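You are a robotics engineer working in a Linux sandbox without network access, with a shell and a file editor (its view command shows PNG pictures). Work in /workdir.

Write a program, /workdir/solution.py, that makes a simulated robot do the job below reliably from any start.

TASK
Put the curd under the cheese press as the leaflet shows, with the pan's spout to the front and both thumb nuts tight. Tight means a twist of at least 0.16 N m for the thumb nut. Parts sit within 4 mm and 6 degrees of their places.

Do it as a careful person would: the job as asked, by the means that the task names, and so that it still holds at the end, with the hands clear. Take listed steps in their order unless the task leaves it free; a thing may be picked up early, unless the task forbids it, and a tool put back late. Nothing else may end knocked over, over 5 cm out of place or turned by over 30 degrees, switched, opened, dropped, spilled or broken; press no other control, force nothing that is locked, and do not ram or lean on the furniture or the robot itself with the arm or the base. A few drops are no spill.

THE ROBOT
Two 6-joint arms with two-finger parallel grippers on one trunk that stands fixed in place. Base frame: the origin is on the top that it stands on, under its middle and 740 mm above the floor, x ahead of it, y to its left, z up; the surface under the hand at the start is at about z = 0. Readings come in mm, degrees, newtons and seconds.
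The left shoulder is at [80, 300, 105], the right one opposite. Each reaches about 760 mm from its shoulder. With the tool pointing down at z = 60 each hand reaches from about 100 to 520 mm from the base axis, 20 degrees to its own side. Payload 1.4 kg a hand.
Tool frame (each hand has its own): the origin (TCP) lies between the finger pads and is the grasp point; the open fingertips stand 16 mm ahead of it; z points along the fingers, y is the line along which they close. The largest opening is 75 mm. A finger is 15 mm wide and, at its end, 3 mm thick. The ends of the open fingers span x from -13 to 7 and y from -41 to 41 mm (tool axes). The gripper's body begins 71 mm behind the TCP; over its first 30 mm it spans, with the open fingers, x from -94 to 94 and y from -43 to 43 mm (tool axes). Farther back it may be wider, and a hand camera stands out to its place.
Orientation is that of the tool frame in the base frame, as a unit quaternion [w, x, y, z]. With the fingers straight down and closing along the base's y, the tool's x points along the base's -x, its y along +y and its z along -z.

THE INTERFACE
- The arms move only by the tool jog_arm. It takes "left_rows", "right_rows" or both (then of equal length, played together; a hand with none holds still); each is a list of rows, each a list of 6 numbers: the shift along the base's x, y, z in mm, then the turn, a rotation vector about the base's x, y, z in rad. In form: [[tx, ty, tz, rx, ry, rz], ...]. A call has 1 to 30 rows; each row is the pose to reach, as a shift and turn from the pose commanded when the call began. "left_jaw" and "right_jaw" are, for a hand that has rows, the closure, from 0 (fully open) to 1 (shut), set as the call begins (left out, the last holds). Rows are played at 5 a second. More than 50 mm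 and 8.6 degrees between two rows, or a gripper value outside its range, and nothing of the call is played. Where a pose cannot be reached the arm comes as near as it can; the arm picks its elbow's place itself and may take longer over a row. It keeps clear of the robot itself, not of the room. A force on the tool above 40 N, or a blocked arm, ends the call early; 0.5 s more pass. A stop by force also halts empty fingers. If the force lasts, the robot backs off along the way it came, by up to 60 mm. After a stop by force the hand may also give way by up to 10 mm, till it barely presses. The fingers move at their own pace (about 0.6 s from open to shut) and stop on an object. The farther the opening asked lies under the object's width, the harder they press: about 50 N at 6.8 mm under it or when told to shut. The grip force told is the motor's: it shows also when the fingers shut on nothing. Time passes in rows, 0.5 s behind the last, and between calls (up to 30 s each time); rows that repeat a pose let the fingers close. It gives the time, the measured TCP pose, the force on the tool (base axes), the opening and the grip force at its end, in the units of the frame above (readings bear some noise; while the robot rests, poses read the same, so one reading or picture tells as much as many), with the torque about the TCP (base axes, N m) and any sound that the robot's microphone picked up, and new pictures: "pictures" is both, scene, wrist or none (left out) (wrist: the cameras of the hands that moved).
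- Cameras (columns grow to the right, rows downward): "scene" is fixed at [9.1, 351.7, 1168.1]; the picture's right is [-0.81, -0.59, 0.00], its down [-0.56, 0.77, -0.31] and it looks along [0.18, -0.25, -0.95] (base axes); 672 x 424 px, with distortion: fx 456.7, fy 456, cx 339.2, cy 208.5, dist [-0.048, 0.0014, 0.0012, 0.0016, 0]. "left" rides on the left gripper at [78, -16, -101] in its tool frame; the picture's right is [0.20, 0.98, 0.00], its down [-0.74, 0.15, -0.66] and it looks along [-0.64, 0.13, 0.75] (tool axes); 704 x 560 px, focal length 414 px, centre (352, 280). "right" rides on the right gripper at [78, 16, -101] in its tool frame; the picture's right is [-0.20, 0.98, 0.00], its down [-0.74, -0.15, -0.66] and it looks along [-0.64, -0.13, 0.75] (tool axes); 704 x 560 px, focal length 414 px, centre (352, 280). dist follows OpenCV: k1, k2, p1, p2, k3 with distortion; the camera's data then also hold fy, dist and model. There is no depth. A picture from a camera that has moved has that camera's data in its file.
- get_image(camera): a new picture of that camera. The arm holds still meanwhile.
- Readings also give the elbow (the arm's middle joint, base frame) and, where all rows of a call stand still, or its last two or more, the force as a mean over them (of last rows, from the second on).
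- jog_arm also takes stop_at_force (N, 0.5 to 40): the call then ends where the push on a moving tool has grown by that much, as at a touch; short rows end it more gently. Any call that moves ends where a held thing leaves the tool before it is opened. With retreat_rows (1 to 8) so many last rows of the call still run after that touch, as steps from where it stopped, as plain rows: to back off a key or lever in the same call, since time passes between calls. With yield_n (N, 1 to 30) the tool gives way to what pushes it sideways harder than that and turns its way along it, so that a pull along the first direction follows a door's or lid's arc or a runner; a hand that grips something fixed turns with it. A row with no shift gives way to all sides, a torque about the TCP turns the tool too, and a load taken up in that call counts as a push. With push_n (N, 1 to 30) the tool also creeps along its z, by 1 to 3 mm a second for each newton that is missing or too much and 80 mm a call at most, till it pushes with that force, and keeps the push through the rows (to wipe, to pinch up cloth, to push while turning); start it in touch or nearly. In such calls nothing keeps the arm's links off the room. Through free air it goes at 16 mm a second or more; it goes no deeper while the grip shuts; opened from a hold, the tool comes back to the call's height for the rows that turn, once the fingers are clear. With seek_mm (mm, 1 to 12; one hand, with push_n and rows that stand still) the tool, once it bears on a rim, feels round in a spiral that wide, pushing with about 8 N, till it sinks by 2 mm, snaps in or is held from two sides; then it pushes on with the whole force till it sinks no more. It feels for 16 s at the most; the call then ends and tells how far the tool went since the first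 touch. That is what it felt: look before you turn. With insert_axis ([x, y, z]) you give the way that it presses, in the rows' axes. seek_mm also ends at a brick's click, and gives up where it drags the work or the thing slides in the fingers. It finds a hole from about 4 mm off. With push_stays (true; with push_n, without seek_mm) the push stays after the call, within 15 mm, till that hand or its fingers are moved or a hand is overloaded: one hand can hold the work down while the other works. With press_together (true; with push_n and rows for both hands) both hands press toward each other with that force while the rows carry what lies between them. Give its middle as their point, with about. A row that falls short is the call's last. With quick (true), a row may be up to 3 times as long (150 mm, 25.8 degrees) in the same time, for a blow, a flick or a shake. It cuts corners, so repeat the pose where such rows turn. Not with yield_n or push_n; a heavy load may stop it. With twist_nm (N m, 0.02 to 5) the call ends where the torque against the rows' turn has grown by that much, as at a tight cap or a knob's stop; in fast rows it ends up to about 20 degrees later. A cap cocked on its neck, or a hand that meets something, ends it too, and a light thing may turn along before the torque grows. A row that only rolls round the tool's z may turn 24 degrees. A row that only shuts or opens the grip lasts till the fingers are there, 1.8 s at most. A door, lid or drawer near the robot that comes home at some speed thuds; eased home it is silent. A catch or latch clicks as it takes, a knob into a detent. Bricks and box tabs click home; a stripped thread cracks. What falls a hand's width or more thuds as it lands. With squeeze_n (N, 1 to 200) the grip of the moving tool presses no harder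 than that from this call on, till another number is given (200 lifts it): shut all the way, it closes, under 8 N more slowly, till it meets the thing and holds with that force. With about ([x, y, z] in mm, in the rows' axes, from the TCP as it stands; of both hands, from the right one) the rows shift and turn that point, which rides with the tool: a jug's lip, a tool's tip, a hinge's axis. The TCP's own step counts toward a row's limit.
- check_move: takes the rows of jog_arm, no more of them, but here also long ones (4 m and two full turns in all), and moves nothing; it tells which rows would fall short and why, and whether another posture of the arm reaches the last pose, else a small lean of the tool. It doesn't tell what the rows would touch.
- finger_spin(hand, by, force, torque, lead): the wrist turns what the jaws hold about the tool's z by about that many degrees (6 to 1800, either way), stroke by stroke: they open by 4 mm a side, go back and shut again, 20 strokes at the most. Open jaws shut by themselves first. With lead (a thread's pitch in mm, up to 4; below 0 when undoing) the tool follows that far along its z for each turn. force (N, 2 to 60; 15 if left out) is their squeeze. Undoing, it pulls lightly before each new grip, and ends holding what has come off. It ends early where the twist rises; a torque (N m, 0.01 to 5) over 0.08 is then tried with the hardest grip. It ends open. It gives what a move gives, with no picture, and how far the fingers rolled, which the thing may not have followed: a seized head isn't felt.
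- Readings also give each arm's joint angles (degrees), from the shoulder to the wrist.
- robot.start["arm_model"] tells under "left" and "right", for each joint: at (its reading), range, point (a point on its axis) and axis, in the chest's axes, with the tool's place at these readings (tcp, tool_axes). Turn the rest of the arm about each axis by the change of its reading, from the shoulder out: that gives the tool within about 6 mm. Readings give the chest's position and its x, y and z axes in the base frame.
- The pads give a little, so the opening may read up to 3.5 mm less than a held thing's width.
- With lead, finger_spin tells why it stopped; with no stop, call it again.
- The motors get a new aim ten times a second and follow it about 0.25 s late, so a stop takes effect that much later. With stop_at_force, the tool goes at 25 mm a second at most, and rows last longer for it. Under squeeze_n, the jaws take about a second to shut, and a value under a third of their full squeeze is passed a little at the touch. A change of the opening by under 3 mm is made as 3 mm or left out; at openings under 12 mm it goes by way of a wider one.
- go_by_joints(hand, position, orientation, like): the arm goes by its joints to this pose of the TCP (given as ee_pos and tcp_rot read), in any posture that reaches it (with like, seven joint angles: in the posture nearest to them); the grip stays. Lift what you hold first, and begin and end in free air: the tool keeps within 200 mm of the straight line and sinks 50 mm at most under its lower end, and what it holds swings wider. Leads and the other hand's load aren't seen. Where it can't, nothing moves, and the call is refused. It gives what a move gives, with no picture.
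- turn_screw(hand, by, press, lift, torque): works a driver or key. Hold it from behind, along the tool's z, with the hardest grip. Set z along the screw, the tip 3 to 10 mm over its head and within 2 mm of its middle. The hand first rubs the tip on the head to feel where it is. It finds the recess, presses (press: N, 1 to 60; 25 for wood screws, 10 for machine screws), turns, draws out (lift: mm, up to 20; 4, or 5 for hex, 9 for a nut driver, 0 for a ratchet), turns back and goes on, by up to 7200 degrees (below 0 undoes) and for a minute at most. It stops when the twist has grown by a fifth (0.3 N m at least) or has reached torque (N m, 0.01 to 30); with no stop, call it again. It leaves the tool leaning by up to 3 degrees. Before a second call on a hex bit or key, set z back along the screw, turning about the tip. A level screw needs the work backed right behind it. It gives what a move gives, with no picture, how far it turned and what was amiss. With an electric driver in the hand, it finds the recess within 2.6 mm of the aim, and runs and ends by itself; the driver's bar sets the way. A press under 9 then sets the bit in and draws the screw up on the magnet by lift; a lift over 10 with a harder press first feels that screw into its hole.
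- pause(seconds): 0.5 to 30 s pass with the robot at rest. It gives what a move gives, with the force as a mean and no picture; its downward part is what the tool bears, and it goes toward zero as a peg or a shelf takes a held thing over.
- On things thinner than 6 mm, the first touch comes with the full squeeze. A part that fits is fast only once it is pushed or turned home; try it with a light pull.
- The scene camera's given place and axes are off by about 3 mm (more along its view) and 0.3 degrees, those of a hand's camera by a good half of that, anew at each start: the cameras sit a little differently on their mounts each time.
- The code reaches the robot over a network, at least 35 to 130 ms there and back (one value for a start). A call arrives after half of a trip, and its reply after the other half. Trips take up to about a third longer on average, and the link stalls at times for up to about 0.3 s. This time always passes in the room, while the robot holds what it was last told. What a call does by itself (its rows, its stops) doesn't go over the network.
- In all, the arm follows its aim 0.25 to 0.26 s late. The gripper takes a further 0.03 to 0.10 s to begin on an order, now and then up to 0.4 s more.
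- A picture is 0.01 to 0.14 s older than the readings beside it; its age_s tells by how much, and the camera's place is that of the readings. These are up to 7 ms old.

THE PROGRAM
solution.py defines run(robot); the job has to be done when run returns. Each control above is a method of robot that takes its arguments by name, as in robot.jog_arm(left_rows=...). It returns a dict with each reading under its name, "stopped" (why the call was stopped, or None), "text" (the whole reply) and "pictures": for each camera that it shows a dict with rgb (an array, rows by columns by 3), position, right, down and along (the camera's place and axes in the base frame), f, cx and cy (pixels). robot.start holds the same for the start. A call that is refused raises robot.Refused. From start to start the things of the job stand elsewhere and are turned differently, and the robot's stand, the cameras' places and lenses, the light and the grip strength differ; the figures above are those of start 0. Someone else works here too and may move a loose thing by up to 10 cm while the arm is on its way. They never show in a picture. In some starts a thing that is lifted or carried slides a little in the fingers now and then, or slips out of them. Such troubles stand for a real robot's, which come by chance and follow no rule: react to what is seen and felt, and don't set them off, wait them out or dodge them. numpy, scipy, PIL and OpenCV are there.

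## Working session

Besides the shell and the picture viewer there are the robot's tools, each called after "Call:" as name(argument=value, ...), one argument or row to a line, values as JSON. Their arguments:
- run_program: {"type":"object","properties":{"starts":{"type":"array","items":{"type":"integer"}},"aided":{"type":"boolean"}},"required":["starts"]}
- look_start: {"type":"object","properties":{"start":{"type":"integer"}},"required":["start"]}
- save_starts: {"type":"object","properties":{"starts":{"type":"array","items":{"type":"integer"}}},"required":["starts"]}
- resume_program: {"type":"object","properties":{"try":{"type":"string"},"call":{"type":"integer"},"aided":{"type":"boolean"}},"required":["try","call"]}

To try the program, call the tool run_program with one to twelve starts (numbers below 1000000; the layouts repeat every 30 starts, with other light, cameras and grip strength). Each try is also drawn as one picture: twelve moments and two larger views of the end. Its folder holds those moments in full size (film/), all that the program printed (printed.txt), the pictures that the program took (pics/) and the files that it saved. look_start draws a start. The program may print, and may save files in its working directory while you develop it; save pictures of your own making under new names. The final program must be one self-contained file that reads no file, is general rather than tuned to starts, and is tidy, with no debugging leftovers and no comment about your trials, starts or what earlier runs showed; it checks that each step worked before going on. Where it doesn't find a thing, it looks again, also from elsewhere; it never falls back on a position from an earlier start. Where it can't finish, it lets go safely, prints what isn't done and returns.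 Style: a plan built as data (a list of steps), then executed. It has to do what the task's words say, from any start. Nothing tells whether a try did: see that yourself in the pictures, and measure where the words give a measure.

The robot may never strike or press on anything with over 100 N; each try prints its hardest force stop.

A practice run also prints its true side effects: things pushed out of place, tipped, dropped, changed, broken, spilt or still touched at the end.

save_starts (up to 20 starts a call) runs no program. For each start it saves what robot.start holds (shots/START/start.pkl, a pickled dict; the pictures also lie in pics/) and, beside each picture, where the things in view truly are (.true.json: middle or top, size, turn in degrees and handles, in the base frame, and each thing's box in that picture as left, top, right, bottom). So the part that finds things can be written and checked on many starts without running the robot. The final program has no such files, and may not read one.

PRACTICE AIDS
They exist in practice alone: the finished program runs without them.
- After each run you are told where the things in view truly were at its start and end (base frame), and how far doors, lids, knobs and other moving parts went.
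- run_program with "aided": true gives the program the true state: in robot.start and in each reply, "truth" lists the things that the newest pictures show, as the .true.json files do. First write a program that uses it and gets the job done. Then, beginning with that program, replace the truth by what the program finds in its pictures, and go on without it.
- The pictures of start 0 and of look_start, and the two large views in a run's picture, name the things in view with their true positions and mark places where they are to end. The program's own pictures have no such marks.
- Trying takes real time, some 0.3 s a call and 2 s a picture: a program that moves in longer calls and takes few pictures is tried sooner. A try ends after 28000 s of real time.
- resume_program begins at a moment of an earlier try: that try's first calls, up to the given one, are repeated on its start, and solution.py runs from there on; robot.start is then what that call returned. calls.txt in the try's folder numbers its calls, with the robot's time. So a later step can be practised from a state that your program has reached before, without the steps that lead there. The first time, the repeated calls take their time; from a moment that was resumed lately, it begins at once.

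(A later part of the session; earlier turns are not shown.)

```bash
cd /workdir/dev; cat src/i_build.py
```

```text
# ---------------------------------------------------------------- putting the press together

# Where a part belongs on the press, how far above that its guide begins, and how far it may drop.
Place = namedtuple("Place", "kind y z entry drop", defaults=[0.0])
# Parts that go into a close guide go in edge first: how far out that edge is, where it may lie,
# by how much the part is tipped (both in degrees) and how far inside the guide the edge comes down.
Lead = namedtuple("Lead", "radius headings tip inset")
LEADS = {
    "pan": Lead(86, (48, 132, 228, 312), 4, 4.5),
    "mould": Lead(45, range(0, 360, 60), 4, 3),
    "follower": Lead(41, range(0, 360, 60), 6, 2.5),
}
GUIDES = {"mould": "pan", "follower": "mould"}
PLACED, SEAT_MM, SEAT_LEAN = spread(1.5, 1.2), 3.0, 2.2 * DEG
PITCH, STROKE_STEP, NUT_OPENING = 1.25, 7 * DEG, 42
STOP_TWIST, AIM_TWIST, LEAST_TWIST = 0.3, 0.36, 0.27


def height(part, place):
    """About how far the high side of a part's foot is above a place."""
    relative = inv(place) @ part.world
    return relative[2, 3] + 0.5 * lean_of(relative) * part.size


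class Builder(Carrier):
    """Puts the parts in their places and tightens the nuts."""

    def seat_of(self, place):
        return self.press.pose @ shift(0, place.y, place.z)

    def watch(self, helper, arm, part, poses, tools):
        """Bring the helping hand's camera to look at a part across the other camera's line of sight."""
        course = arm.joints_for(np.array(tools))
        keep_out = np.concatenate(arm.balls(course[arm.room(course) > 0], GRIPS[part.kind].opening), 1).reshape(-1, 4)
        sight = unit(poses[:3, 3] - (tools[0] @ arm.mount)[:3, 3])
        posture = self.viewpoint(helper, part, moved(poses, part.body), keep_out, sight)
        if posture is None:
            return [arm]
        self.travel(helper, posture, jaw=0)
        return [arm, helper]

    def present(self, arm, seat, mouth):
        """Carry the load to the mouth of its guide. Returns the arms whose cameras see it there."""
        part = arm.load
        above = mouth @ shift(z=HOVER) @ inv(part.pose)
        self.travel(arm, arm.joints_for(above))
        self.check_hold(arm)
        arm.way_out = mouth @ shift(z=HOVER) @ inv(part.pose)
        swings = turn(2, np.array([-50, -25, 0, 25, 50]) * DEG * (part.kind == "nut"))
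        tools = [arm.way_out, *(seat @ swings @ inv(part.pose)), seat @ inv(part.pose) @ shift(z=-BACK_OFF)]
        return self.watch(self.other(arm), arm, part, mouth @ shift(z=4), tools)

    def align(self, eyes, place):
        """Hold the load at a place in free air and measure it against the press."""
        arm, part = eyes[0], eyes[0].load
        for _ in range(3):
            self.settle(arm, place @ inv(part.pose), 1.5, 3)
            was = part.world
            views = [self.look(eye) for eye in eyes]
            shares = self.measure_at_press(views, part, IN_HAND)
            print("   align", {t.kind[:3]: round(float(s), 2) for t, s in shares.items()}, untwist(inv(was) @ part.world) / U, [untwist(v.arm.fix)[:3] for v in views])  #dbg
            debug(self, views, "align")  #dbg
            if shares[part] < 0.75 * GRIPS[part.kind].share:
                self.check_hold(arm)
            elif norm((part.world - was)[:2, 3]) < 0.8:
                break

    def wiggle(self, arm, place, radius):
        """Circle the load about a place, ever wider, and come back."""
        t = np.arange(1, MAX_ROWS - 1)
        size = np.minimum(0.3 + t / 24, (t[-1] - t) / 3).clip(0, 1)
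        rock = 0 if arm.load.kind in ROUND else 1.5 * DEG
        offsets = np.c_[radius * np.cos(t * 1.05), radius * np.sin(t * 1.05), 0 * t, rock * np.sin(t * 0.67)]
        tools = place @ upright(offsets * size[:, None]) @ inv(arm.load.pose)
        self.play(arm, self.aims(arm, arm.joints_for(tools)))

    def tip_in(self, arm, mouth, attempt):
        """Dip the load's low edge into its guide, slide it against the guide's side and level it."""
        part, lead = arm.load, LEADS[arm.load.kind]
        axes = upright(np.r_[mouth[:3, 3], state_of(self.press.pose)[3]])
        edges = axes @ turn(2, np.array(lead.headings) * DEG) @ shift(lead.radius)
        hand = mouth @ inv(part.pose)
        edge = edges[np.argsort(norm(edges[:, :2, 3] - hand[:2, 3], axis=1))[attempt % len(edges)]]

        def at(out, up, tip, yaw=0):
            return edge @ shift(out, 0, up) @ turn(1, tip * DEG) @ turn(2, yaw * DEG) @ inv(edge) @ mouth

        rocking = [] if part.kind in ROUND else [at(7, -9, -0.5, yaw) for yaw in (2, -2, 1.5, -1)]
        self.settle(arm, at(-lead.inset, 4, lead.tip) @ inv(part.pose), 1.0, 3)
        self.steer(arm, [at(-lead.inset, -7, lead.tip)], 0.1)
        tell(arm, "dipped", mouth)  #dbg
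        self.steer(arm, [at(7, -7, lead.tip)], 0.08)
        tell(arm, "slid", mouth)  #dbg
        self.steer(arm, [at(7, -9, -0.5), *rocking, at(0, -10, 0)], 0.1)
        tell(arm, "level", mouth)  #dbg

    def slip_on(self, arm, mouth, attempt):
        """Set the load on the tip of its rod and circle till it drops."""
        self.settle(arm, mouth @ shift(z=3) @ inv(arm.load.pose), 0.7)
        tell(arm, "over", mouth)  #dbg
        self.steer(arm, [mouth @ shift(z=-8)], 0.1)
        tell(arm, "down", mouth)  #dbg
        if height(arm.load, mouth) > -3.5:
            self.wiggle(arm, mouth @ shift(z=-8), 4 + attempt)
            tell(arm, "wiggled", mouth)  #dbg

    def enter(self, eyes, mouth):
        arm, part = eyes[0], eyes[0].load
        for attempt in range(4):
            self.align(eyes, mouth @ shift(z=8))
            checkpoint(self, "aligned")  #dbg
            (self.tip_in if part.kind in LEADS else self.slip_on)(arm, mouth, attempt)
            if height(part, mouth) < -3 and norm((part.world - mouth)[:2, 3]) < 6:
                return
        raise Trouble(f"the {part.kind} did not go in")

    def sink(self, arm, seat):
        """Lead the load down its guide, working it free where it sticks, and centre it on its seat."""
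        part, radius = arm.load, 4
        for _ in range(16):
            before = height(part, seat)
            if before < 3.5 or radius > 16:
                break
            self.steer(arm, [seat @ shift(z=max(before - 16, -6))], 0.15)
            tell(arm, "down", seat)  #dbg
            if height(part, seat) > max(before - 9, 3.5):
                self.wiggle(arm, seat @ shift(z=height(part, seat) - 9), radius)
                tell(arm, "wiggled", seat)  #dbg
            radius = radius + 4 if height(part, seat) > before - 3 else 4
        if height(part, seat) > 3.5:
            raise Trouble(f"the {part.kind} is stuck above its seat")
        if part.kind in LEADS:
            off = (inv(seat) @ part.world)[:2, 3]
            self.steer(arm, [seat @ shift(*(-3 * off).clip(-6, 6), -3), seat @ shift(z=-4)], 0.1)
            tell(arm, "centred", seat)  #dbg
        elif part.kind == "spring":
            self.check_threaded(arm, seat)

    def check_threaded(self, arm, seat):
        """Push the load to all sides: the rod has to hold it."""
        reached = []
        for push in ((8, 0), (-8, 0), (0, 8), (0, -8), (0, 0)):
            self.steer(arm, [seat @ shift(*push)], 0.15)
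            reached.append((inv(seat) @ arm.load.world)[:2, 3])
        print("      play", np.ptp(reached, axis=0))  #dbg
        if np.ptp(reached, axis=0).max() > 6.5:
            raise Trouble(f"the {arm.load.kind} has missed its rod")

    def sits(self, eyes, part, place, expected, doubt=PLACED):
        """Look whether a part is in its place; if so, it is taken as mounted."""
        part.pose = expected
        views = [self.look(eye) for eye in eyes]
        shares = self.measure_at_press(views, part, doubt)
        off = inv(self.seat_of(place)) @ part.pose
        debug(self, views, "end")  #dbg
        print("   sits", {t.kind[:3]: round(float(s), 2) for t, s in shares.items()}, untwist(off) / U)  #dbg
        rise = place.entry if part.kind == "nut" else 0
        lean = SEAT_LEAN * (3 if part.kind in ("spring", "nut") else 1)
        seen = shares[part] > GRIPS[part.kind].share
        if seen and norm(off[:2, 3]) < SEAT_MM and -SEAT_MM < off[2, 3] < SEAT_MM + rise and lean_of(off) < lean:
            part.place = place
        return seen

    def inspect(self, part, place, expected):
        """After a mishap, look for a part at its place from both sides. Returns whether it shows there."""
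        part.pose, eyes = expected, []
        for arm in self.arms:
            posture = self.viewpoint(arm, part, moved(expected, part.body))
            if posture is not None:
                self.travel(arm, posture, jaw=0)
                eyes.append(arm)
        seen = bool(eyes) and self.sits(eyes, part, place, expected, spread(4, 3))
        if not seen:
            part.pose = AWAY
        self.free_hands()
        return seen

    def mount(self, place):
        """Put a part in its place; a nut is only started on its thread."""
        for part in self.things:
            if part.kind == place.kind and not part.place and part.pose is AWAY:
                self.inspect(part, place, self.seat_of(place) @ shift(z=place.entry / 2 * (part.kind == "nut")))
            if part.place == place:
                return
        seat, entry = self.seat_of(place) @ shift(z=place.drop), place.entry - place.drop
        arm = self.fetch(place.kind, seat, entry)
        part, (seat, ease) = arm.load, self.best_turn(arm, seat, entry)
        if ease < LEAST_EASE:
            raise Trouble(f"the {part.kind} has shifted too far in the fingers")
        mouth = seat @ shift(z=entry)
        for guide in self.things:
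            if guide.kind == GUIDES.get(part.kind):
                mouth[:2, 3] = guide.pose[:2, 3]
        eyes = self.present(arm, seat, mouth)
        if part.kind == "nut":
            self.release(arm, self.start_thread(eyes, mouth))
        else:
            self.enter(eyes, mouth)
            self.sink(arm, seat)
            self.release(arm)
        fallen = 0 if part.kind == "nut" else place.drop and part.pose[2, 3] - self.seat_of(place)[2, 3]
        self.sits(eyes, part, place, shift(z=-fallen) @ part.pose)
        if not part.place:
            self.free_hands()
            self.inspect(part, place, self.seat_of(place) @ turn(2, state_of(part.pose)[3]))
        if not part.place:
            raise Trouble(f"the {part.kind} does not sit in its place")
        self.free_hands()

    def swing(self, arm, nut, axis, grasp):
        """The longest run of turns about a rod's axis, counted down, at which the arm can hold its nut."""
        yaws = np.arange(np.pi, -np.pi, -3 * DEG)
        joints = arm.joints_for(axis @ turn(2, yaws) @ grasp)
        fine = arm.room(joints) > 3 * DEG
        if fine.any():
            fine[fine] = self.clearance(arm, joints[fine], NUT_OPENING, [nut], tips=30) > 12
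        start = np.argmin(fine)
        yaws, fine = np.unwrap(np.roll(yaws, -start)), np.roll(fine, -start)
        run = max((piece[1:] for piece in np.split(yaws, np.flatnonzero(~fine))), key=len)
        return np.linspace(run[0], run[-1], int((run[0] - run[-1]) / STROKE_STEP) + 2) if len(run) > 9 else []

    def start_thread(self, eyes, mouth):
        """Slip the nut onto its rod and turn it till a pull shows that the thread holds. Returns a way out."""
        arm, nut = eyes[0], eyes[0].load
        yaws = self.swing(arm, nut, mouth @ shift(z=6), inv(nut.pose))
        if not len(yaws):
            raise Trouble("there is no room to turn the nut")
        self.steer(arm, mouth @ shift(z=12) @ turn(2, np.linspace(0, wrap(yaws[0]), 8)), 0.6)
        arm.way_out = mouth @ shift(z=10) @ turn(2, yaws[0]) @ inv(nut.pose)
        for attempt in range(3):
            self.enter(eyes, mouth @ turn(2, yaws[0]))
            self.steer(arm, mouth @ shift(z=-13 - 3 * attempt) @ turn(2, yaws), 0.6)
            tell(arm, "turned", mouth)  #dbg
            pressed = nut.world[2, 3]
            self.steer(arm, [mouth @ shift(z=3) @ turn(2, yaws[-1])], 0.2)
            tell(arm, "pulled", mouth)  #dbg
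            if nut.world[2, 3] < pressed + 5:
                caught = mouth @ shift(z=pressed - mouth[2, 3])
                self.steer(arm, [caught @ turn(2, yaws[-1])], 0.2)
                return caught @ turn(2, yaws.mean()) @ inv(nut.pose) @ shift(z=-BACK_OFF)
            self.steer(arm, mouth @ shift(z=8) @ turn(2, yaws[::-1]), 0.6)
        raise Trouble("the nut's thread did not catch")

    def tighten(self, place):
        """Screw a nut down, stroke by stroke, and twist it tight."""
        nut = next(part for part in self.things if part.place == place)
        axis = self.seat_of(place)
        axis[2, 3] = nut.pose[2, 3]
        ways = [(arm, grasp, self.swing(arm, nut, axis, grasp)) for arm in self.arms for grasp in grasps("nut")[-5:]]
        arm, grasp, yaws = max(ways, key=lambda way: len(way[2]) - 12 * way[1][2, 2])
        print("   strokes", arm.hand, round(np.arccos(-grasp[2, 2]) / DEG), yaws[[0, -1]] / DEG)  #dbg
        if not len(yaws):
            raise Trouble("there is no room to turn the nut")
        middle = len(yaws) // 2
        way_in = axis @ turn(2, yaws[middle]) @ grasp @ shift(z=-BACK_OFF)
        self.travel(arm, arm.joints_for(way_in), jaw=NUT_OPENING)
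        self.sits([arm], nut, place, nut.pose, spread((0.5, 0.5, 1.5), 0.5))
        axis[2, 3], arm.way_out = nut.pose[2, 3], way_in
        self.settle(arm, axis @ turn(2, yaws[middle]) @ grasp, 1.2, 2)
        arm.trim, back = np.zeros(6), middle
        for _ in range(int(2 * np.pi * (place.entry + 4) / PITCH / (yaws[0] - yaws[-1]))):
            aims = self.aims(arm, arm.joints_for(axis @ turn(2, yaws) @ grasp))
            self.play(arm, aims[[back, *range(back, -1, -1), 0]], jaw=NUT_OPENING)
            stopped = self.play(arm, aims[[0, 0, *range(len(aims))]], jaw=0, twist_nm=STOP_TWIST)
            back = norm(step_between(arm.aim, aims)[:, 3:], axis=1).argmin()
            print("      stroke", back, arm.opening, arm.force, arm.torque, stopped)  #dbg
            if abs(arm.opening - GRIPS["nut"].width) > 4:
                raise Trouble("the fingers have lost the nut")
            axis = axis @ shift(z=PITCH * (yaws[back] - yaws[0]) / (2 * np.pi))
            if stopped:
                self.play(arm, aims[[back, *range(back, -1, -1), 0]], jaw=NUT_OPENING)
                twist_nm, back = self.twist_home(arm, axis, grasp, yaws), 6
                if twist_nm > LEAST_TWIST:
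                    break
        else:
            raise Trouble("the nut does not come tight")
        self.back_out(arm)
        self.sits([arm], nut, place, axis, spread((0.5, 0.5, 1.5), 0.5))
        if nut.pose[2, 3] > self.seat_of(place)[2, 3] + SEAT_MM:
            raise Trouble("the nut is stuck above its spring")
        self.free_hands()

    def twist_home(self, arm, axis, grasp, yaws):
        """Turn the nut in small steps till it bears the twist aimed at. Returns the most that it bore."""
        self.jaw(arm, 0)
        twists = []
        for yaw in np.linspace(yaws[0], yaws[6], 15)[1:]:
            self.play(arm, self.aims(arm, arm.joints_for(axis @ turn(2, np.full(3, yaw)) @ grasp)))
            twists.append(arm.torque[2])
            if twists[-1] > AIM_TWIST:
                break
        print("      twists", np.array(twists))  #dbg
        return max(twists)


# ---------------------------------------------------------------- the plan

BAR_FOOT = DECK + PAN_FLOOR + CURD_TOP + BOSS_TOP
BAR_TOP = BAR_FOOT + BAR_HEIGHT
NUT_FOOT = BAR_TOP + SPRING_HEIGHT
PAN = Place("pan", 0, DECK, BRACKETS)
MOULD = Place("mould", 0, DECK + PAN_FLOOR, LUGS)
FOLLOWER = Place("follower", 0, MOULD.z + CURD_TOP, MOULD_RIM - CURD_TOP)
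BAR = Place("bar", 0, BAR_FOOT, ROD_TOP - BAR_FOOT)
LEFT_SPRING, RIGHT_SPRING = (Place("spring", s * ROD_Y, BAR_TOP, ROD_TOP - BAR_TOP, 10) for s in SIGNS)
LEFT_NUT, RIGHT_NUT = (Place("nut", s * ROD_Y, NUT_FOOT, ROD_TOP - NUT_FOOT, 9) for s in SIGNS)

Step = namedtuple("Step", "text action arguments")
PLAN = [
    Step("find the press and its parts", Builder.survey, ()),
    Step("set the pan on the base, its spout to the front", Builder.mount, (PAN,)),
    Step("stand the mould with the curd in the pan", Builder.mount, (MOULD,)),
    Step("lay the follower on the curd", Builder.mount, (FOLLOWER,)),
    Step("slide the cross bar down the rods", Builder.mount, (BAR,)),
    Step("put the right spring on", Builder.mount, (RIGHT_SPRING,)),
    Step("put the left spring on", Builder.mount, (LEFT_SPRING,)),
    Step("start the right thumb nut", Builder.mount, (RIGHT_NUT,)),
    Step("start the left thumb nut", Builder.mount, (LEFT_NUT,)),
    Step("tighten the right thumb nut", Builder.tighten, (RIGHT_NUT,)),
    Step("tighten the left thumb nut", Builder.tighten, (LEFT_NUT,)),
    Step("make sure that the right thumb nut is still tight", Builder.tighten, (RIGHT_NUT,)),
]
ATTEMPTS = 6


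def carry_out(builder, step):
    """Do one step; after a mishap, free the hands, look around and try again. Returns whether it was done."""
    for attempt in range(ATTEMPTS):
        try:
            if attempt:
                builder.free_hands()
                builder.rescan()
            checkpoint(builder, f"step{PLAN.index(step)}")  #dbg
            print("STEP", step.text, attempt, builder.robot.t, builder.robot.n, round(time.process_time()))  #dbg
            step.action(builder, *step.arguments)
            return True
        except Trouble as trouble:
            print(f"Trouble while trying to {step.text}: {trouble}.")
    return False


def run(robot):
    builder = Builder(robot)
    for number, step in enumerate(PLAN):
        if not carry_out(builder, step):
            builder.stand_down()
            print("Not done: " + "; ".join(left.text for left in PLAN[number:]) + ".")
            return
    print("The curd is under the press and both thumb nuts are tight.")
```

```bash
cd /workdir/dev; cat src/a_geom.py src/b_parts.py src/c_arm.py
```

```text
"""Assemble the cheese press: pan, mould, follower, cross bar, two springs, two thumb nuts.

The parts are found in the scene picture and measured by fitting their outlines to the hand
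cameras' pictures. The press is fixed, so it also serves to calibrate both arms.
Lengths are in mm and angles in radians; poses are 4 x 4 matrices.
"""
import re
from collections import namedtuple
from functools import cache, cached_property, lru_cache

import cv2
import numpy as np
from numpy.linalg import inv, norm
from scipy.ndimage import map_coordinates
from scipy.optimize import least_squares
from scipy.sparse.csgraph import dijkstra
from scipy.spatial.transform import Rotation

DEG = np.pi / 180
RNG = np.random.default_rng(0)


class Trouble(Exception):
    """An action did not work out; the step it belongs to may be tried again."""


# ---------------------------------------------------------------- geometry

def unit(v):
    return v / np.maximum(norm(v, axis=-1, keepdims=True), 1e-9)


def wrap(angle):
    return (angle + np.pi) % (2 * np.pi) - np.pi


def turn(axis, angle):
    """Poses that turn about the x (0), y (1) or z (2) axis."""
    T = np.tile(np.eye(4), np.shape(angle) + (1, 1))
    i, j = (axis + 1) % 3, (axis + 2) % 3
    T[..., i, i] = T[..., j, j] = np.cos(angle)
    T[..., j, i] = np.sin(angle)
    T[..., i, j] = -np.sin(angle)
    return T


def shift(x=0.0, y=0.0, z=0.0):
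    p = np.stack(np.broadcast_arrays(x, y, z), -1)
    T = np.tile(np.eye(4), p.shape[:-1] + (1, 1))
    T[..., :3, 3] = p
    return T


def upright(state):
    """Poses of (x, y, z, yaw)."""
    x, y, z, yaw = np.moveaxis(np.asarray(state, float), -1, 0)
    return shift(x, y, z) @ turn(2, yaw)


def state_of(T):
    return np.r_[T[:3, 3], np.arctan2(T[1, 0] - T[0, 1], T[0, 0] + T[1, 1])]


def twist(x):
    """Poses of (shift, rotation vector)."""
    x = np.asarray(x, float)
    T = shift(*np.moveaxis(x[..., :3], -1, 0))
    R = Rotation.from_rotvec(x[..., 3:].reshape(-1, 3)).as_matrix()
    T[..., :3, :3] = R.reshape(x.shape[:-1] + (3, 3))
    return T


def untwist(T):
    r = Rotation.from_matrix(T[..., :3, :3].reshape(-1, 3, 3)).as_rotvec()
    return np.concatenate([T[..., :3, 3], r.reshape(T.shape[:-2] + (3,))], -1)


def carry_over(T):
    """The matrix that turns small motions of the frame T into those of the frame it is given in."""
    return untwist(T @ twist(1e-5 * np.eye(6)) @ inv(T)).T / 1e-5


def step_between(A, B):
    """Shift and turn from pose A to pose B, in the base's axes."""
    step = untwist(B @ inv(A))
    step[..., :3] = B[..., :3, 3] - A[..., :3, 3]
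    return step


def stepped(T, step):
    S = twist(step)
    out = S @ T
    out[..., :3, 3] = T[..., :3, 3] + S[..., :3, 3]
    return out


def moved(T, points):
    return points @ np.swapaxes(T[..., :3, :3], -1, -2) + T[..., None, :3, 3]


def lean_of(T):
    return np.arccos(np.clip(T[2, 2], -1, 1))


def spread(mm, degrees):
    """Covariance of a pose from its standard deviations."""
    return np.diag(np.r_[np.broadcast_to(mm, 3), np.broadcast_to(degrees, 3) * DEG] ** 2)


def spaced(length, step, least=1):
    n = max(least, int(length / step))
    return (np.arange(n) + 0.5) / n


def ball_hits(balls, eye, points):
    """Which of the points lie behind one of the balls (x, y, z, radius)."""
    rays = points - eye
    length = norm(rays, axis=1)[:, None]
    centres = balls[:, :3] - eye
    along = rays @ centres.T / length
    miss = (centres ** 2).sum(1) - along ** 2
    return ((miss < balls[:, 3] ** 2) & (along > -balls[:, 3]) & (along < length)).any(1)


class Box:
    """A block with rounded edges; `axes` names the edge directions that show in pictures."""

    def __init__(self, x, y, z, bevel=0.0, frame=np.eye(4), axes=(0, 1, 2)):
        span = np.sort(np.array([x, y, z], float), axis=1)
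        self.frame = frame @ shift(*span.mean(1))
        self.back = inv(self.frame)
        self.half = (span[:, 1] - span[:, 0]) / 2
        self.bevel, self.axes = bevel, axes

    def outline(self, eye, step):
        eye, I = moved(self.back, eye[None])[0], np.eye(3)
        for a in self.axes:
            b, c = (a + 1) % 3, (a + 2) % 3
            along = (2 * spaced(2 * self.half[a], step) - 1)[:, None] * I[a] * self.half[a]
            for u, v in ((I[b], I[c]), (I[b], -I[c]), (-I[b], I[c]), (-I[b], -I[c])):
                facing = int(eye @ u > self.half[b]) + int(eye @ v > self.half[c])
                if not facing:
                    continue
                core = (u + v) * (self.half - self.bevel)
                out = unit(u + v)
                if facing == 1:
                    side = unit(np.cross(I[a], eye - core))
                    out = side * np.sign(side @ out)
                points = moved(self.frame, along + core + out * self.bevel)
                yield points, np.tile(self.frame[:3, a], (len(points), 1))

    def hides(self, eye, points, end):
        start = moved(self.back, eye[None])
        rays = moved(self.back, points) - start + 1e-9
        half = self.half - 0.35 - 0.6 * self.bevel
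        a, b = (-half - start) / rays, (half - start) / rays
        return np.minimum(a, b).max(1).clip(0) < np.minimum(np.maximum(a, b).min(1), end)

    def distance(self, points):
        d = abs(moved(self.back, points)) - self.half
        return norm(d.clip(0), axis=-1) + d.max(-1).clip(None, 0)

    def fill(self, step):
        axes = [np.linspace(-h, h, int(2 * h / step) + 2) for h in self.half]
        return moved(self.frame, np.stack(np.meshgrid(*axes), -1).reshape(-1, 3))


class Cylinder:
    """An upright cylinder or tube; of no height, it is a ring drawn on a face."""

    def __init__(self, radius, z, at=(0, 0), bore=0.0, bevel=0.0, rims=(0, 1), sides=True, creases=True):
        self.radius, self.z, self.bore, self.bevel, self.creases = radius, z, bore, bevel, creases
        self.centre = np.array([*at, 0.0])
        self.flat = z[0] == z[1]
        self.rims, self.sides = ((1,), False) if self.flat else (rims, sides)

    def outline(self, eye, step):
        eye, up = eye - self.centre, np.array([0, 0, 1.0])
        a = 2 * np.pi * spaced(2 * np.pi * self.radius, step, 12)
        radial = np.c_[np.cos(a), np.sin(a), 0 * a]
        tangent = np.cross(up, radial)
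        for rim in self.rims:
            face = up * (2 * rim - 1)
            core = radial * (self.radius - self.bevel) + up * self.z[rim] - face * self.bevel
            wall, lid = ((eye - core) * radial).sum(1) > 0, (eye - core) @ face > 0
            out, side = unit(radial + face), unit(np.cross(tangent, eye - core))
            side *= np.sign((side * out).sum(1))[:, None]
            points = core + np.where((wall != lid)[:, None], side, out) * self.bevel
            shown = lid if self.flat else wall | lid if self.creases else wall != lid
            yield points[shown] + self.centre, tangent[shown]
            if self.bore and self.creases and lid.all():
                yield radial * self.bore + up * self.z[rim] + self.centre, tangent
        away = np.hypot(eye[0], eye[1])
        if self.sides and away > 1.5 * self.radius:
            height = self.z[1] - self.z[0]
            z = (self.z[0] + height * spaced(height, step))[:, None] * up
            for sign in (-1, 1):
                a = np.arctan2(eye[1], eye[0]) + sign * np.arccos(self.radius / away)
                foot = self.centre + self.radius * np.array([np.cos(a), np.sin(a), 0])
                yield foot + z, np.tile(up, (len(z), 1))

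    def hides(self, eye, points, end):
        if self.flat:
            return np.zeros(len(points), bool)
        start, rays = eye - self.centre, points - eye + 1e-9
        a, b = (rays[:, :2] ** 2).sum(1), rays[:, :2] @ start[:2]

        def crossing(radius):
            root = np.sqrt((b * b - a * (start[:2] @ start[:2] - radius ** 2)).clip(0))
            return (-b - root) / a, (-b + root) / a

        skin = 0.35 + 0.6 * self.bevel
        ends = (np.array([[self.z[0] + skin], [self.z[1] - skin]]) - start[2]) / rays[:, 2]
        enter, leave = crossing(self.radius - skin)
        enter = np.maximum(ends.min(0), enter).clip(0)
        leave = np.minimum(np.minimum(ends.max(0), leave), end)
        hit = enter < leave
        if self.bore:
            first, last = crossing(self.bore + 0.35)
            hit &= (enter < first) | (last < leave)
        return hit

    def distance(self, points):
        p = points - self.centre
        r = np.hypot(p[..., 0], p[..., 1])
        side = np.maximum(r - self.radius, self.bore - r) if self.bore else r - self.radius
        lid = np.maximum(self.z[0] - p[..., 2], p[..., 2] - self.z[1])
        return np.hypot(side.clip(0), lid.clip(0)) + np.maximum(side, lid).clip(None, 0)

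    def fill(self, step):
        a = 2 * np.pi * spaced(2 * np.pi * self.radius, step, 8)
        ring = np.c_[np.cos(a), np.sin(a), 0 * a] * self.radius
        levels = np.linspace(*self.z, int((self.z[1] - self.z[0]) / (2 * step)) + 2)
        foot = np.vstack([ring[::2] / 2, [0, 0, 0]]) + [0, 0, self.z[0]]
        return np.vstack([foot] + [ring + [0, 0, z] for z in levels]) + self.centre


# ---------------------------------------------------------------- the things
# Each has its origin under its middle. Assembled, all share the press's axes: the rods stand
# on the y axis and the front is toward -x.

ROD_Y, ROD_TOP, THREAD_FOOT = 95.0, 197.6, 169.6
DECK, BRACKETS, PAN_FLOOR, LUGS = 22.0, 6.0, 4.0, 6.0
CURD_TOP, MOULD_RIM, BOSS_TOP = 55.0, 82.0, 49.0
BAR_HEIGHT, SPRING_HEIGHT, NUT_HEIGHT = 20.0, 30.0, 14.0
SIGNS = (1, -1)


def press_solids():
    solids = [Box((-72, 72), (-125, 125), (0, DECK), 3.5)]
    for s in SIGNS:
        at = (0, s * ROD_Y)
        solids += [Cylinder(7, (DECK, DECK + 5), at, rims=(), sides=False),
                   Cylinder(3.95, (DECK + 6, THREAD_FOOT), at, rims=(1,)),
                   Cylinder(3.65, (THREAD_FOOT, ROD_TOP - 2), at, rims=()),
                   Cylinder(3.1, (ROD_TOP - 2, ROD_TOP), at, bevel=0.3, rims=(1,))]
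        for t in SIGNS:
            z = (DECK, DECK + BRACKETS)
            solids += [Cylinder(4.5, (DECK + 0.1,) * 2, (t * 56, s * 110)),
                       Box((t * 59, t * 67), (s * 47, s * 65), z, 0.7, axes=(0, 1)),
                       Box((t * 41, t * 67), (s * 65, s * 73), z, 0.7, axes=(0, 1))]
    return solids


def pan_solids():
    solids = [Box((-58, 58), (-64, 64), (0, PAN_FLOOR), axes=()),
              Box((-84, -58), (-12.8, 12.8), (0, PAN_FLOOR), 0.4, axes=(1,)),
              Box((55, 58), (-64, 64), (0, 19.8), 0.4, axes=(1, 2))]
    for s in SIGNS:
        solids += [Box((-58, 58), (s * 61, s * 64), (0, 19.8), 0.4, axes=(0,)),
                   Box((-58, -55), (s * 10.2, s * 64), (0, 19.8), 0.4, axes=(1, 2)),
                   Box((-84, -58), (s * 10.2, s * 12.8), (0, 11.3), 0.4, axes=(0,))]
    for k in range(6):
        lug = turn(2, (30 + 60 * k) * DEG)
        solids.append(Box((46.3, 49.4), (-7.6, 7.6), (PAN_FLOOR, PAN_FLOOR + LUGS), 0.4, lug, (0, 1)))
    return solids


def leaflet_solids():
    board = shift(-96, 0, 0) @ turn(1, 28 * DEG)
    return [Box((0, 3), (-210, 210), (0, 300), frame=board),
            Box((-90, 96), (-200, 200), (0, 4), axes=())]


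SOLIDS = {
    "press": press_solids(),
    "leaflet": leaflet_solids(),
    "pan": pan_solids(),
    "mould": [Cylinder(45.1, (0, MOULD_RIM), bore=42), Cylinder(41.9, (2, CURD_TOP), rims=(1,), sides=False)],
    "follower": [Cylinder(41, (0, 12.2)), Cylinder(21, (12.2, BOSS_TOP)), Cylinder(5, (BOSS_TOP, 60), rims=())],
    "bar": [Box((-15, 15), (-115, 115), (0, BAR_HEIGHT))]
           + [Cylinder(r, (BAR_HEIGHT,) * 2, (0, y)) for r, y in ((4.6, ROD_Y), (5.6, 0), (4.6, -ROD_Y))],
    "spring": [Cylinder(8.0, (0, SPRING_HEIGHT), bore=5.5, bevel=1.5, creases=False)],
    "nut": [Cylinder(14.9, (5, NUT_HEIGHT), bore=4.2, bevel=0.5), Cylinder(8.7, (0, 5), rims=(0,))],
}
ROUND = ("mould", "follower", "spring", "nut")
AWAY = shift(z=-1000)
LYING = shift(-SPRING_HEIGHT / 2, 0, 8.3) @ turn(1, np.pi / 2)
END_FOR_END = shift(z=SPRING_HEIGHT) @ turn(1, np.pi)
FIELD_STEP, FIELD_MARGIN = 5.0, 60.0


@cache
def body_of(kind):
    """A hundred points spread over a kind of thing."""
    points = np.vstack([solid.fill(8) for solid in SOLIDS[kind]])
    chosen, gaps = [], norm(points, axis=1) + 1000
    for _ in range(100):
        chosen.append(points[gaps.argmax()])
        gaps = np.minimum(gaps, norm(points - chosen[-1], axis=1))
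    return np.array(chosen)


@cache
def field_of(kind):
    """Distances to a kind of thing on a grid around it, and the grid's corners."""
    low, high = body_of(kind).min(0) - FIELD_MARGIN, body_of(kind).max(0) + FIELD_MARGIN
    axes = [np.arange(a, b + FIELD_STEP, FIELD_STEP) for a, b in zip(low, high)]
    grid = np.stack(np.meshgrid(*axes, indexing="ij"), -1)
    return np.min([solid.distance(grid) for solid in SOLIDS[kind]], axis=0), low, high


class Thing:
    """A thing and where it is: in the base frame or, while `holder` has it, in that tool's.

    Once it is mounted on the press, `place` tells where.
    """

    def __init__(self, kind, pose):
        self.kind, self.pose, self.solids = kind, pose, SOLIDS[kind]
        self.holder = self.place = None
        self.body = body_of(kind)
        self.size = norm(self.body, axis=1).max()

    @property
    def world(self):
        return self.holder.tool @ self.pose if self.holder else self.pose

    def own_axes(self, covariance):
        """A covariance of the thing's pose, given in the base's axes, in its own."""
        axes = np.kron(np.eye(2), self.world[:3, :3])
        return axes.T @ covariance @ axes

    def outline(self, eye, step):
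        """Points and directions of the edges that face an eye, all in the thing's own frame."""
        pieces = [piece for s in self.solids for piece in s.outline(eye, step)]
        points, tangents = (np.vstack(column) for column in zip(*pieces))
        shown = ~self.hides(eye, points)
        return points[shown], tangents[shown]

    def hides(self, eye, points):
        end = 1 - 1 / norm(points - eye, axis=1)
        return np.any([s.hides(eye, points, end) for s in self.solids], axis=0)

    def distance(self, points):
        field, low, high = field_of(self.kind)
        local = moved(inv(self.world), points.reshape(-1, 3))
        inside = local.clip(low, high)
        beyond = norm(local - inside, axis=1)
        d, near = np.full(len(local), FIELD_MARGIN), beyond < FIELD_MARGIN
        d[near] = map_coordinates(field, (inside[near] - low).T / FIELD_STEP, order=1, mode="nearest")
        return np.where(beyond > 0, np.hypot(d, beyond), d).reshape(points.shape[:-1])

# ---------------------------------------------------------------- the arms

SIDES = {"left": 1, "right": -1}
UPPER_ARM, FOREARM, FOREARM_BEND, WRIST = 264.0, 252.2, 13.77 * DEG, 74.0
WRIST_TO_TCP = shift(44, 0, 166.3)
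JOINT_RANGE = np.array([[-148, 173], [-88, 118], [20, 175], [-88, 88], [2, 178], [-118, 118]]) * DEG
JOINT_REACH = np.array([400, 400, 350, 240, 170, 110])
JOINT_STIFFNESS = np.array([80, 80, 80, 20, 10, 10]) * 1000.0
MAX_OPENING = 75.0
LEFT_CAMERA = np.array([[0.2030, -0.7388, -0.6426, 77.7], [0.9792, 0.1529, 0.1334, -16.1],
                        [-0.0003, -0.6564, 0.7544, -101.25], [0, 0, 0, 1]])
# A finger as rows of balls: height along the tool's z, thickness, places along its x.
FINGER_BALLS = [(14, 3.5, (-5, 0, 6)), (8, 5, (-10, -2, 6)), (0, 7, (-16, -5, 5)), (-10, 9, (-24, -10, 4)),
                (-22, 13, (-34, -16, 3)), (-36, 18, (-46, -22, 2)), (-56, 25, (-82, -54, -27, 0))]
TIP_BALLS = 24
HAND_BALLS = np.array([(x, y, -72, 16) for x in (-80, -54, -27, 0) for y in (-28, 0, 28)]
                      + [(-44, 0, z, 33) for z in (-105, -135, -165)]
                      + [(10, -3, -112, 9), (28, -6, -111, 9), (46, -10, -110, 9), (64, -13, -109, 9),
                         (87, -17, -108, 21)], float)
UPPER_ARM_BALLS = [(0, 0, z, 38) for z in (10, 50, 95, 140, 185, 225)]
COLUMN_BALLS = [(0, 0, z, 45) for z in (-80, -50, -20, 10)]
# The mast with its foot and head, and the arms' columns.
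FIXTURE_BALLS = np.array([(-3, 0, 15, 55), (-3, 0, 70, 42), (-165, 0, 590, 34), (-125, 0, 655, 85)]
                         + [(17 - 0.337 * z, 0, z, 33) for z in range(110, 560, 34)]
                         + [(60, s * 300, z, 52) for s in SIGNS for z in (25, 70, 110)], float)
# The arms' base plates as they show, and the space over the left one that the robot keeps its hands out of.
PLATE_BALLS = [(x, s * y, 0, 15) for s in SIGNS for x in (39, 60, 81) for y in range(215, 390, 21)]
PLATE_SPACE = Box((24, 96), (200, 400), (-50, 45))
# What an arm's readings leave out: joint offsets (6), sag per N m (4), the camera's seat on its
# mount (6) and the shift and tilt of the arm's foot (5).
ERROR_MEAN = np.r_[np.array([0, 0.25, 0, 0, 0, 0, 0.05, 0.11, 0.2, 0.6]) * DEG, np.zeros(9), 0.2 * DEG, -DEG]
ERROR_SPREAD = np.r_[np.array([0.6, 0.5, 0.7, 2.6, 1.8, 3, 0.03, 0.06, 0.12, 0.25]) * DEG,
                     np.full(3, 1.3), np.full(3, 0.2 * DEG), 15, 8, 5, 0.35 * DEG, 0.35 * DEG]
WORKING_POSTURE = np.array([15, 26, 75, 79, 90, 0]) * DEG


def tool_pointing(yaw, tilt):
    """Fingers down, then tilted away from the camera, toward the direction `yaw`."""
    return turn(2, yaw) @ turn(1, np.pi - tilt)


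def hand_balls(side, opening):
    fingers = [(x, s * (opening + thick) / 2, z, thick / 2)
               for z, thick, row in FINGER_BALLS for x in row for s in SIGNS]
    return np.vstack([fingers, HAND_BALLS * [1, side, 1, 1]])


class Arm:
    """One arm's kinematics, its calibration and its last readings."""

    def __init__(self, hand):
        self.hand, self.side = hand, SIDES[hand]
        self.root = shift(60, 300 * self.side, 105)
        self.mount = np.diag([1, self.side, 1, 1]) @ LEFT_CAMERA @ np.diag([self.side, 1, 1, 1])
        self.error = ERROR_MEAN.copy()
        self.fix, self.trim = np.eye(4), np.zeros(6)
        self.load, self.bearing, self.held_at = None, 0.0, 0.0
        self.way_out, self.spread_to, self.stalls = None, MAX_OPENING, []
        self.aim = self.reading = self.q = self.opening = self.force = self.torque = None

    def read(self, reply):
        w, *xyz = reply[self.hand + "_tcp_rot"]
        self.reading = twist(np.r_[reply[self.hand + "_ee_pos"], Rotation.from_quat([*xyz, w]).as_rotvec()])
        self.q = self.solve(self.reading)
        if np.isnan(self.q).any():
            self.q = np.delete(reply[self.hand + "_joint angles"], 2) * DEG
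        self.opening = reply[self.hand + "_opening"]
        self.force = np.array(reply[self.hand + "_ft_force"])
        self.torque = np.array(reply[self.hand + "_wrist_torque"])

    def take(self, thing, weight):
        thing.holder, thing.pose = self, inv(self.tool) @ thing.pose
        self.load, self.bearing, self.held_at = thing, weight, self.opening

    def drop(self):
        thing, self.load = self.load, None
        thing.pose, thing.holder = thing.world, None
        return thing

    def chain(self, q):
        """Frames of the shoulder, elbow, forearm's end, wrist and tool."""
        q = np.moveaxis(np.asarray(q), -1, 0)
        shoulder = self.root @ turn(2, -self.side * q[0]) @ shift(20) @ turn(1, q[1])
        elbow = shoulder @ shift(z=UPPER_ARM) @ turn(1, q[2] - FOREARM_BEND)
        end = elbow @ shift(z=FOREARM) @ turn(1, q[3] + FOREARM_BEND)
        wrist = end @ shift(z=WRIST)
        tool = wrist @ turn(0, -self.side * (q[4] - np.pi / 2)) @ turn(2, -self.side * q[5]) @ WRIST_TO_TCP
        return shoulder, elbow, end, wrist, tool

    def solve(self, T):
        """Joint angles of tool poses; NaN where out of reach."""
        w = (inv(self.root) @ T @ inv(WRIST_TO_TCP))[..., :3, 3]
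        swing = np.arctan2(w[..., 1], w[..., 0])
        M = turn(2, -swing) @ T
        pitch = np.arctan2(M[..., 0, 2], M[..., 2, 2]) % (2 * np.pi)
        r = np.hypot(w[..., 0], w[..., 1]) - 20 - WRIST * np.sin(pitch)
        z = w[..., 2] - WRIST * np.cos(pitch)
        cosine = (r * r + z * z - UPPER_ARM ** 2 - FOREARM ** 2) / (2 * UPPER_ARM * FOREARM)
        bend = np.arccos(np.where(abs(cosine) < 0.995, cosine, np.nan))
        lift = np.arctan2(r, z) - np.arctan2(FOREARM * np.sin(bend), UPPER_ARM + FOREARM * np.cos(bend))
        return np.stack([-self.side * swing, lift, bend + FOREARM_BEND, pitch - lift - bend - FOREARM_BEND,
                         np.pi / 2 + self.side * np.arcsin(M[..., 1, 2].clip(-1, 1)),
                         -self.side * np.arctan2(M[..., 1, 0], M[..., 1, 1])], -1)

    def slack(self, q, error):
        """True joint angles less the read ones."""
        frames = self.chain(q)
        joints = [f[..., :3, 3] for f in frames[:4]]
        hand = (frames[4] @ shift(-34, 0, -96))[..., :3, 3]
        weights = [((joints[0] + joints[1]) / 2, 14), ((joints[1] + joints[2]) / 2, 10), (joints[3], 6), (hand, 8)]
        axes = [frames[0][..., :3, 1]] * 3 + [-self.side * frames[3][..., :3, 0]]
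        slack = np.zeros(np.shape(q)) + error[:6]
        for j, axis in enumerate(axes):
            lever = sum((p - joints[j]) * newtons / 1000 for p, newtons in weights[j:])
            slack[..., j + 1] += error[6 + j] * (lever[..., 0] * axis[..., 1] - lever[..., 1] * axis[..., 0])
        return slack

    def foot(self, error):
        return self.root @ twist(np.r_[error[16:19], self.side * error[19], error[20], 0]) @ inv(self.root)

    def model(self, q, error):
        return self.foot(error) @ self.chain(q + self.slack(q, error))[4]

    def lens(self, error):
        return self.mount @ twist(error[10:16])

    def tool_at(self, q):
        return self.model(q, self.error) @ self.fix

    def joints_for(self, T):
        """The readings at which the tool truly has these poses."""
        q = self.solve(inv(self.foot(self.error)) @ T @ inv(self.fix))
        return q - self.slack(q - self.error[:6], self.error)

    @property
    def tool(self):
        return self.tool_at(self.q)

    def command(self, q):
        """The aim that brings the soft joints to these readings while they bear the load."""
        if self.load:
            probes = q[..., None, :] + 1e-5 * np.vstack([np.zeros(6), np.eye(6)])
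            heights = (self.chain(probes)[4] @ self.load.pose)[..., 2, 3]
            q = q + self.bearing * (heights[..., 1:] - heights[..., :1]) / 1e-5 / JOINT_STIFFNESS
        return stepped(self.chain(q)[4], self.trim)

    @staticmethod
    def room(q):
        """How far the joints are from their ends."""
        return np.nan_to_num(np.minimum(q - JOINT_RANGE[:, 0], JOINT_RANGE[:, 1] - q).min(-1), nan=-1.0)

    def balls(self, q, opening):
        """Balls (x, y, z, radius) that cover the hand, the forearm and the upper arm."""
        shoulder, elbow, end, wrist, tool = self.chain(q + self.slack(q, self.error))
        covers = [(tool @ self.fix, hand_balls(self.side, opening)),
                  (wrist, [(-62, 0, 0, 40), (0, 0, -WRIST, 44)]),
                  (elbow, [(-58 + 0.23 * z, 0, z, 38) for z in (20, 65, 110, 155, 200)] + [(0, 0, 0, 48)]),
                  (shoulder, UPPER_ARM_BALLS)]
        return [moved_balls(self.foot(self.error) @ frame, local) for frame, local in covers]

    def cover(self):
        return np.vstack(self.balls(self.q, self.opening) + [moved_balls(self.root, COLUMN_BALLS)])


def limited(q):
    """The nearest joint angles that stay a little short of the joints' ends."""
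    return q.clip(JOINT_RANGE[:, 0] + DEG, JOINT_RANGE[:, 1] - DEG)


def joint_distance(a, b):
    return norm((a - b) * JOINT_REACH, axis=-1)


def moved_balls(T, balls):
    balls = np.array(balls, float)
    centres = moved(T, balls[:, :3])
    return np.concatenate([centres, np.broadcast_to(balls[:, 3:], centres[..., :1].shape)], -1)


def ball_gap(a, b):
    """The least gap between two sets of balls."""
    b = np.swapaxes(b, -1, -2)
    squares = (a[..., :3] ** 2).sum(-1, keepdims=True) + (b[..., :3, :] ** 2).sum(-2, keepdims=True)
    return (np.sqrt(abs(squares - 2 * a[..., :3] @ b[..., :3, :])) - a[..., 3:] - b[..., 3:, :]).min((-1, -2))
```

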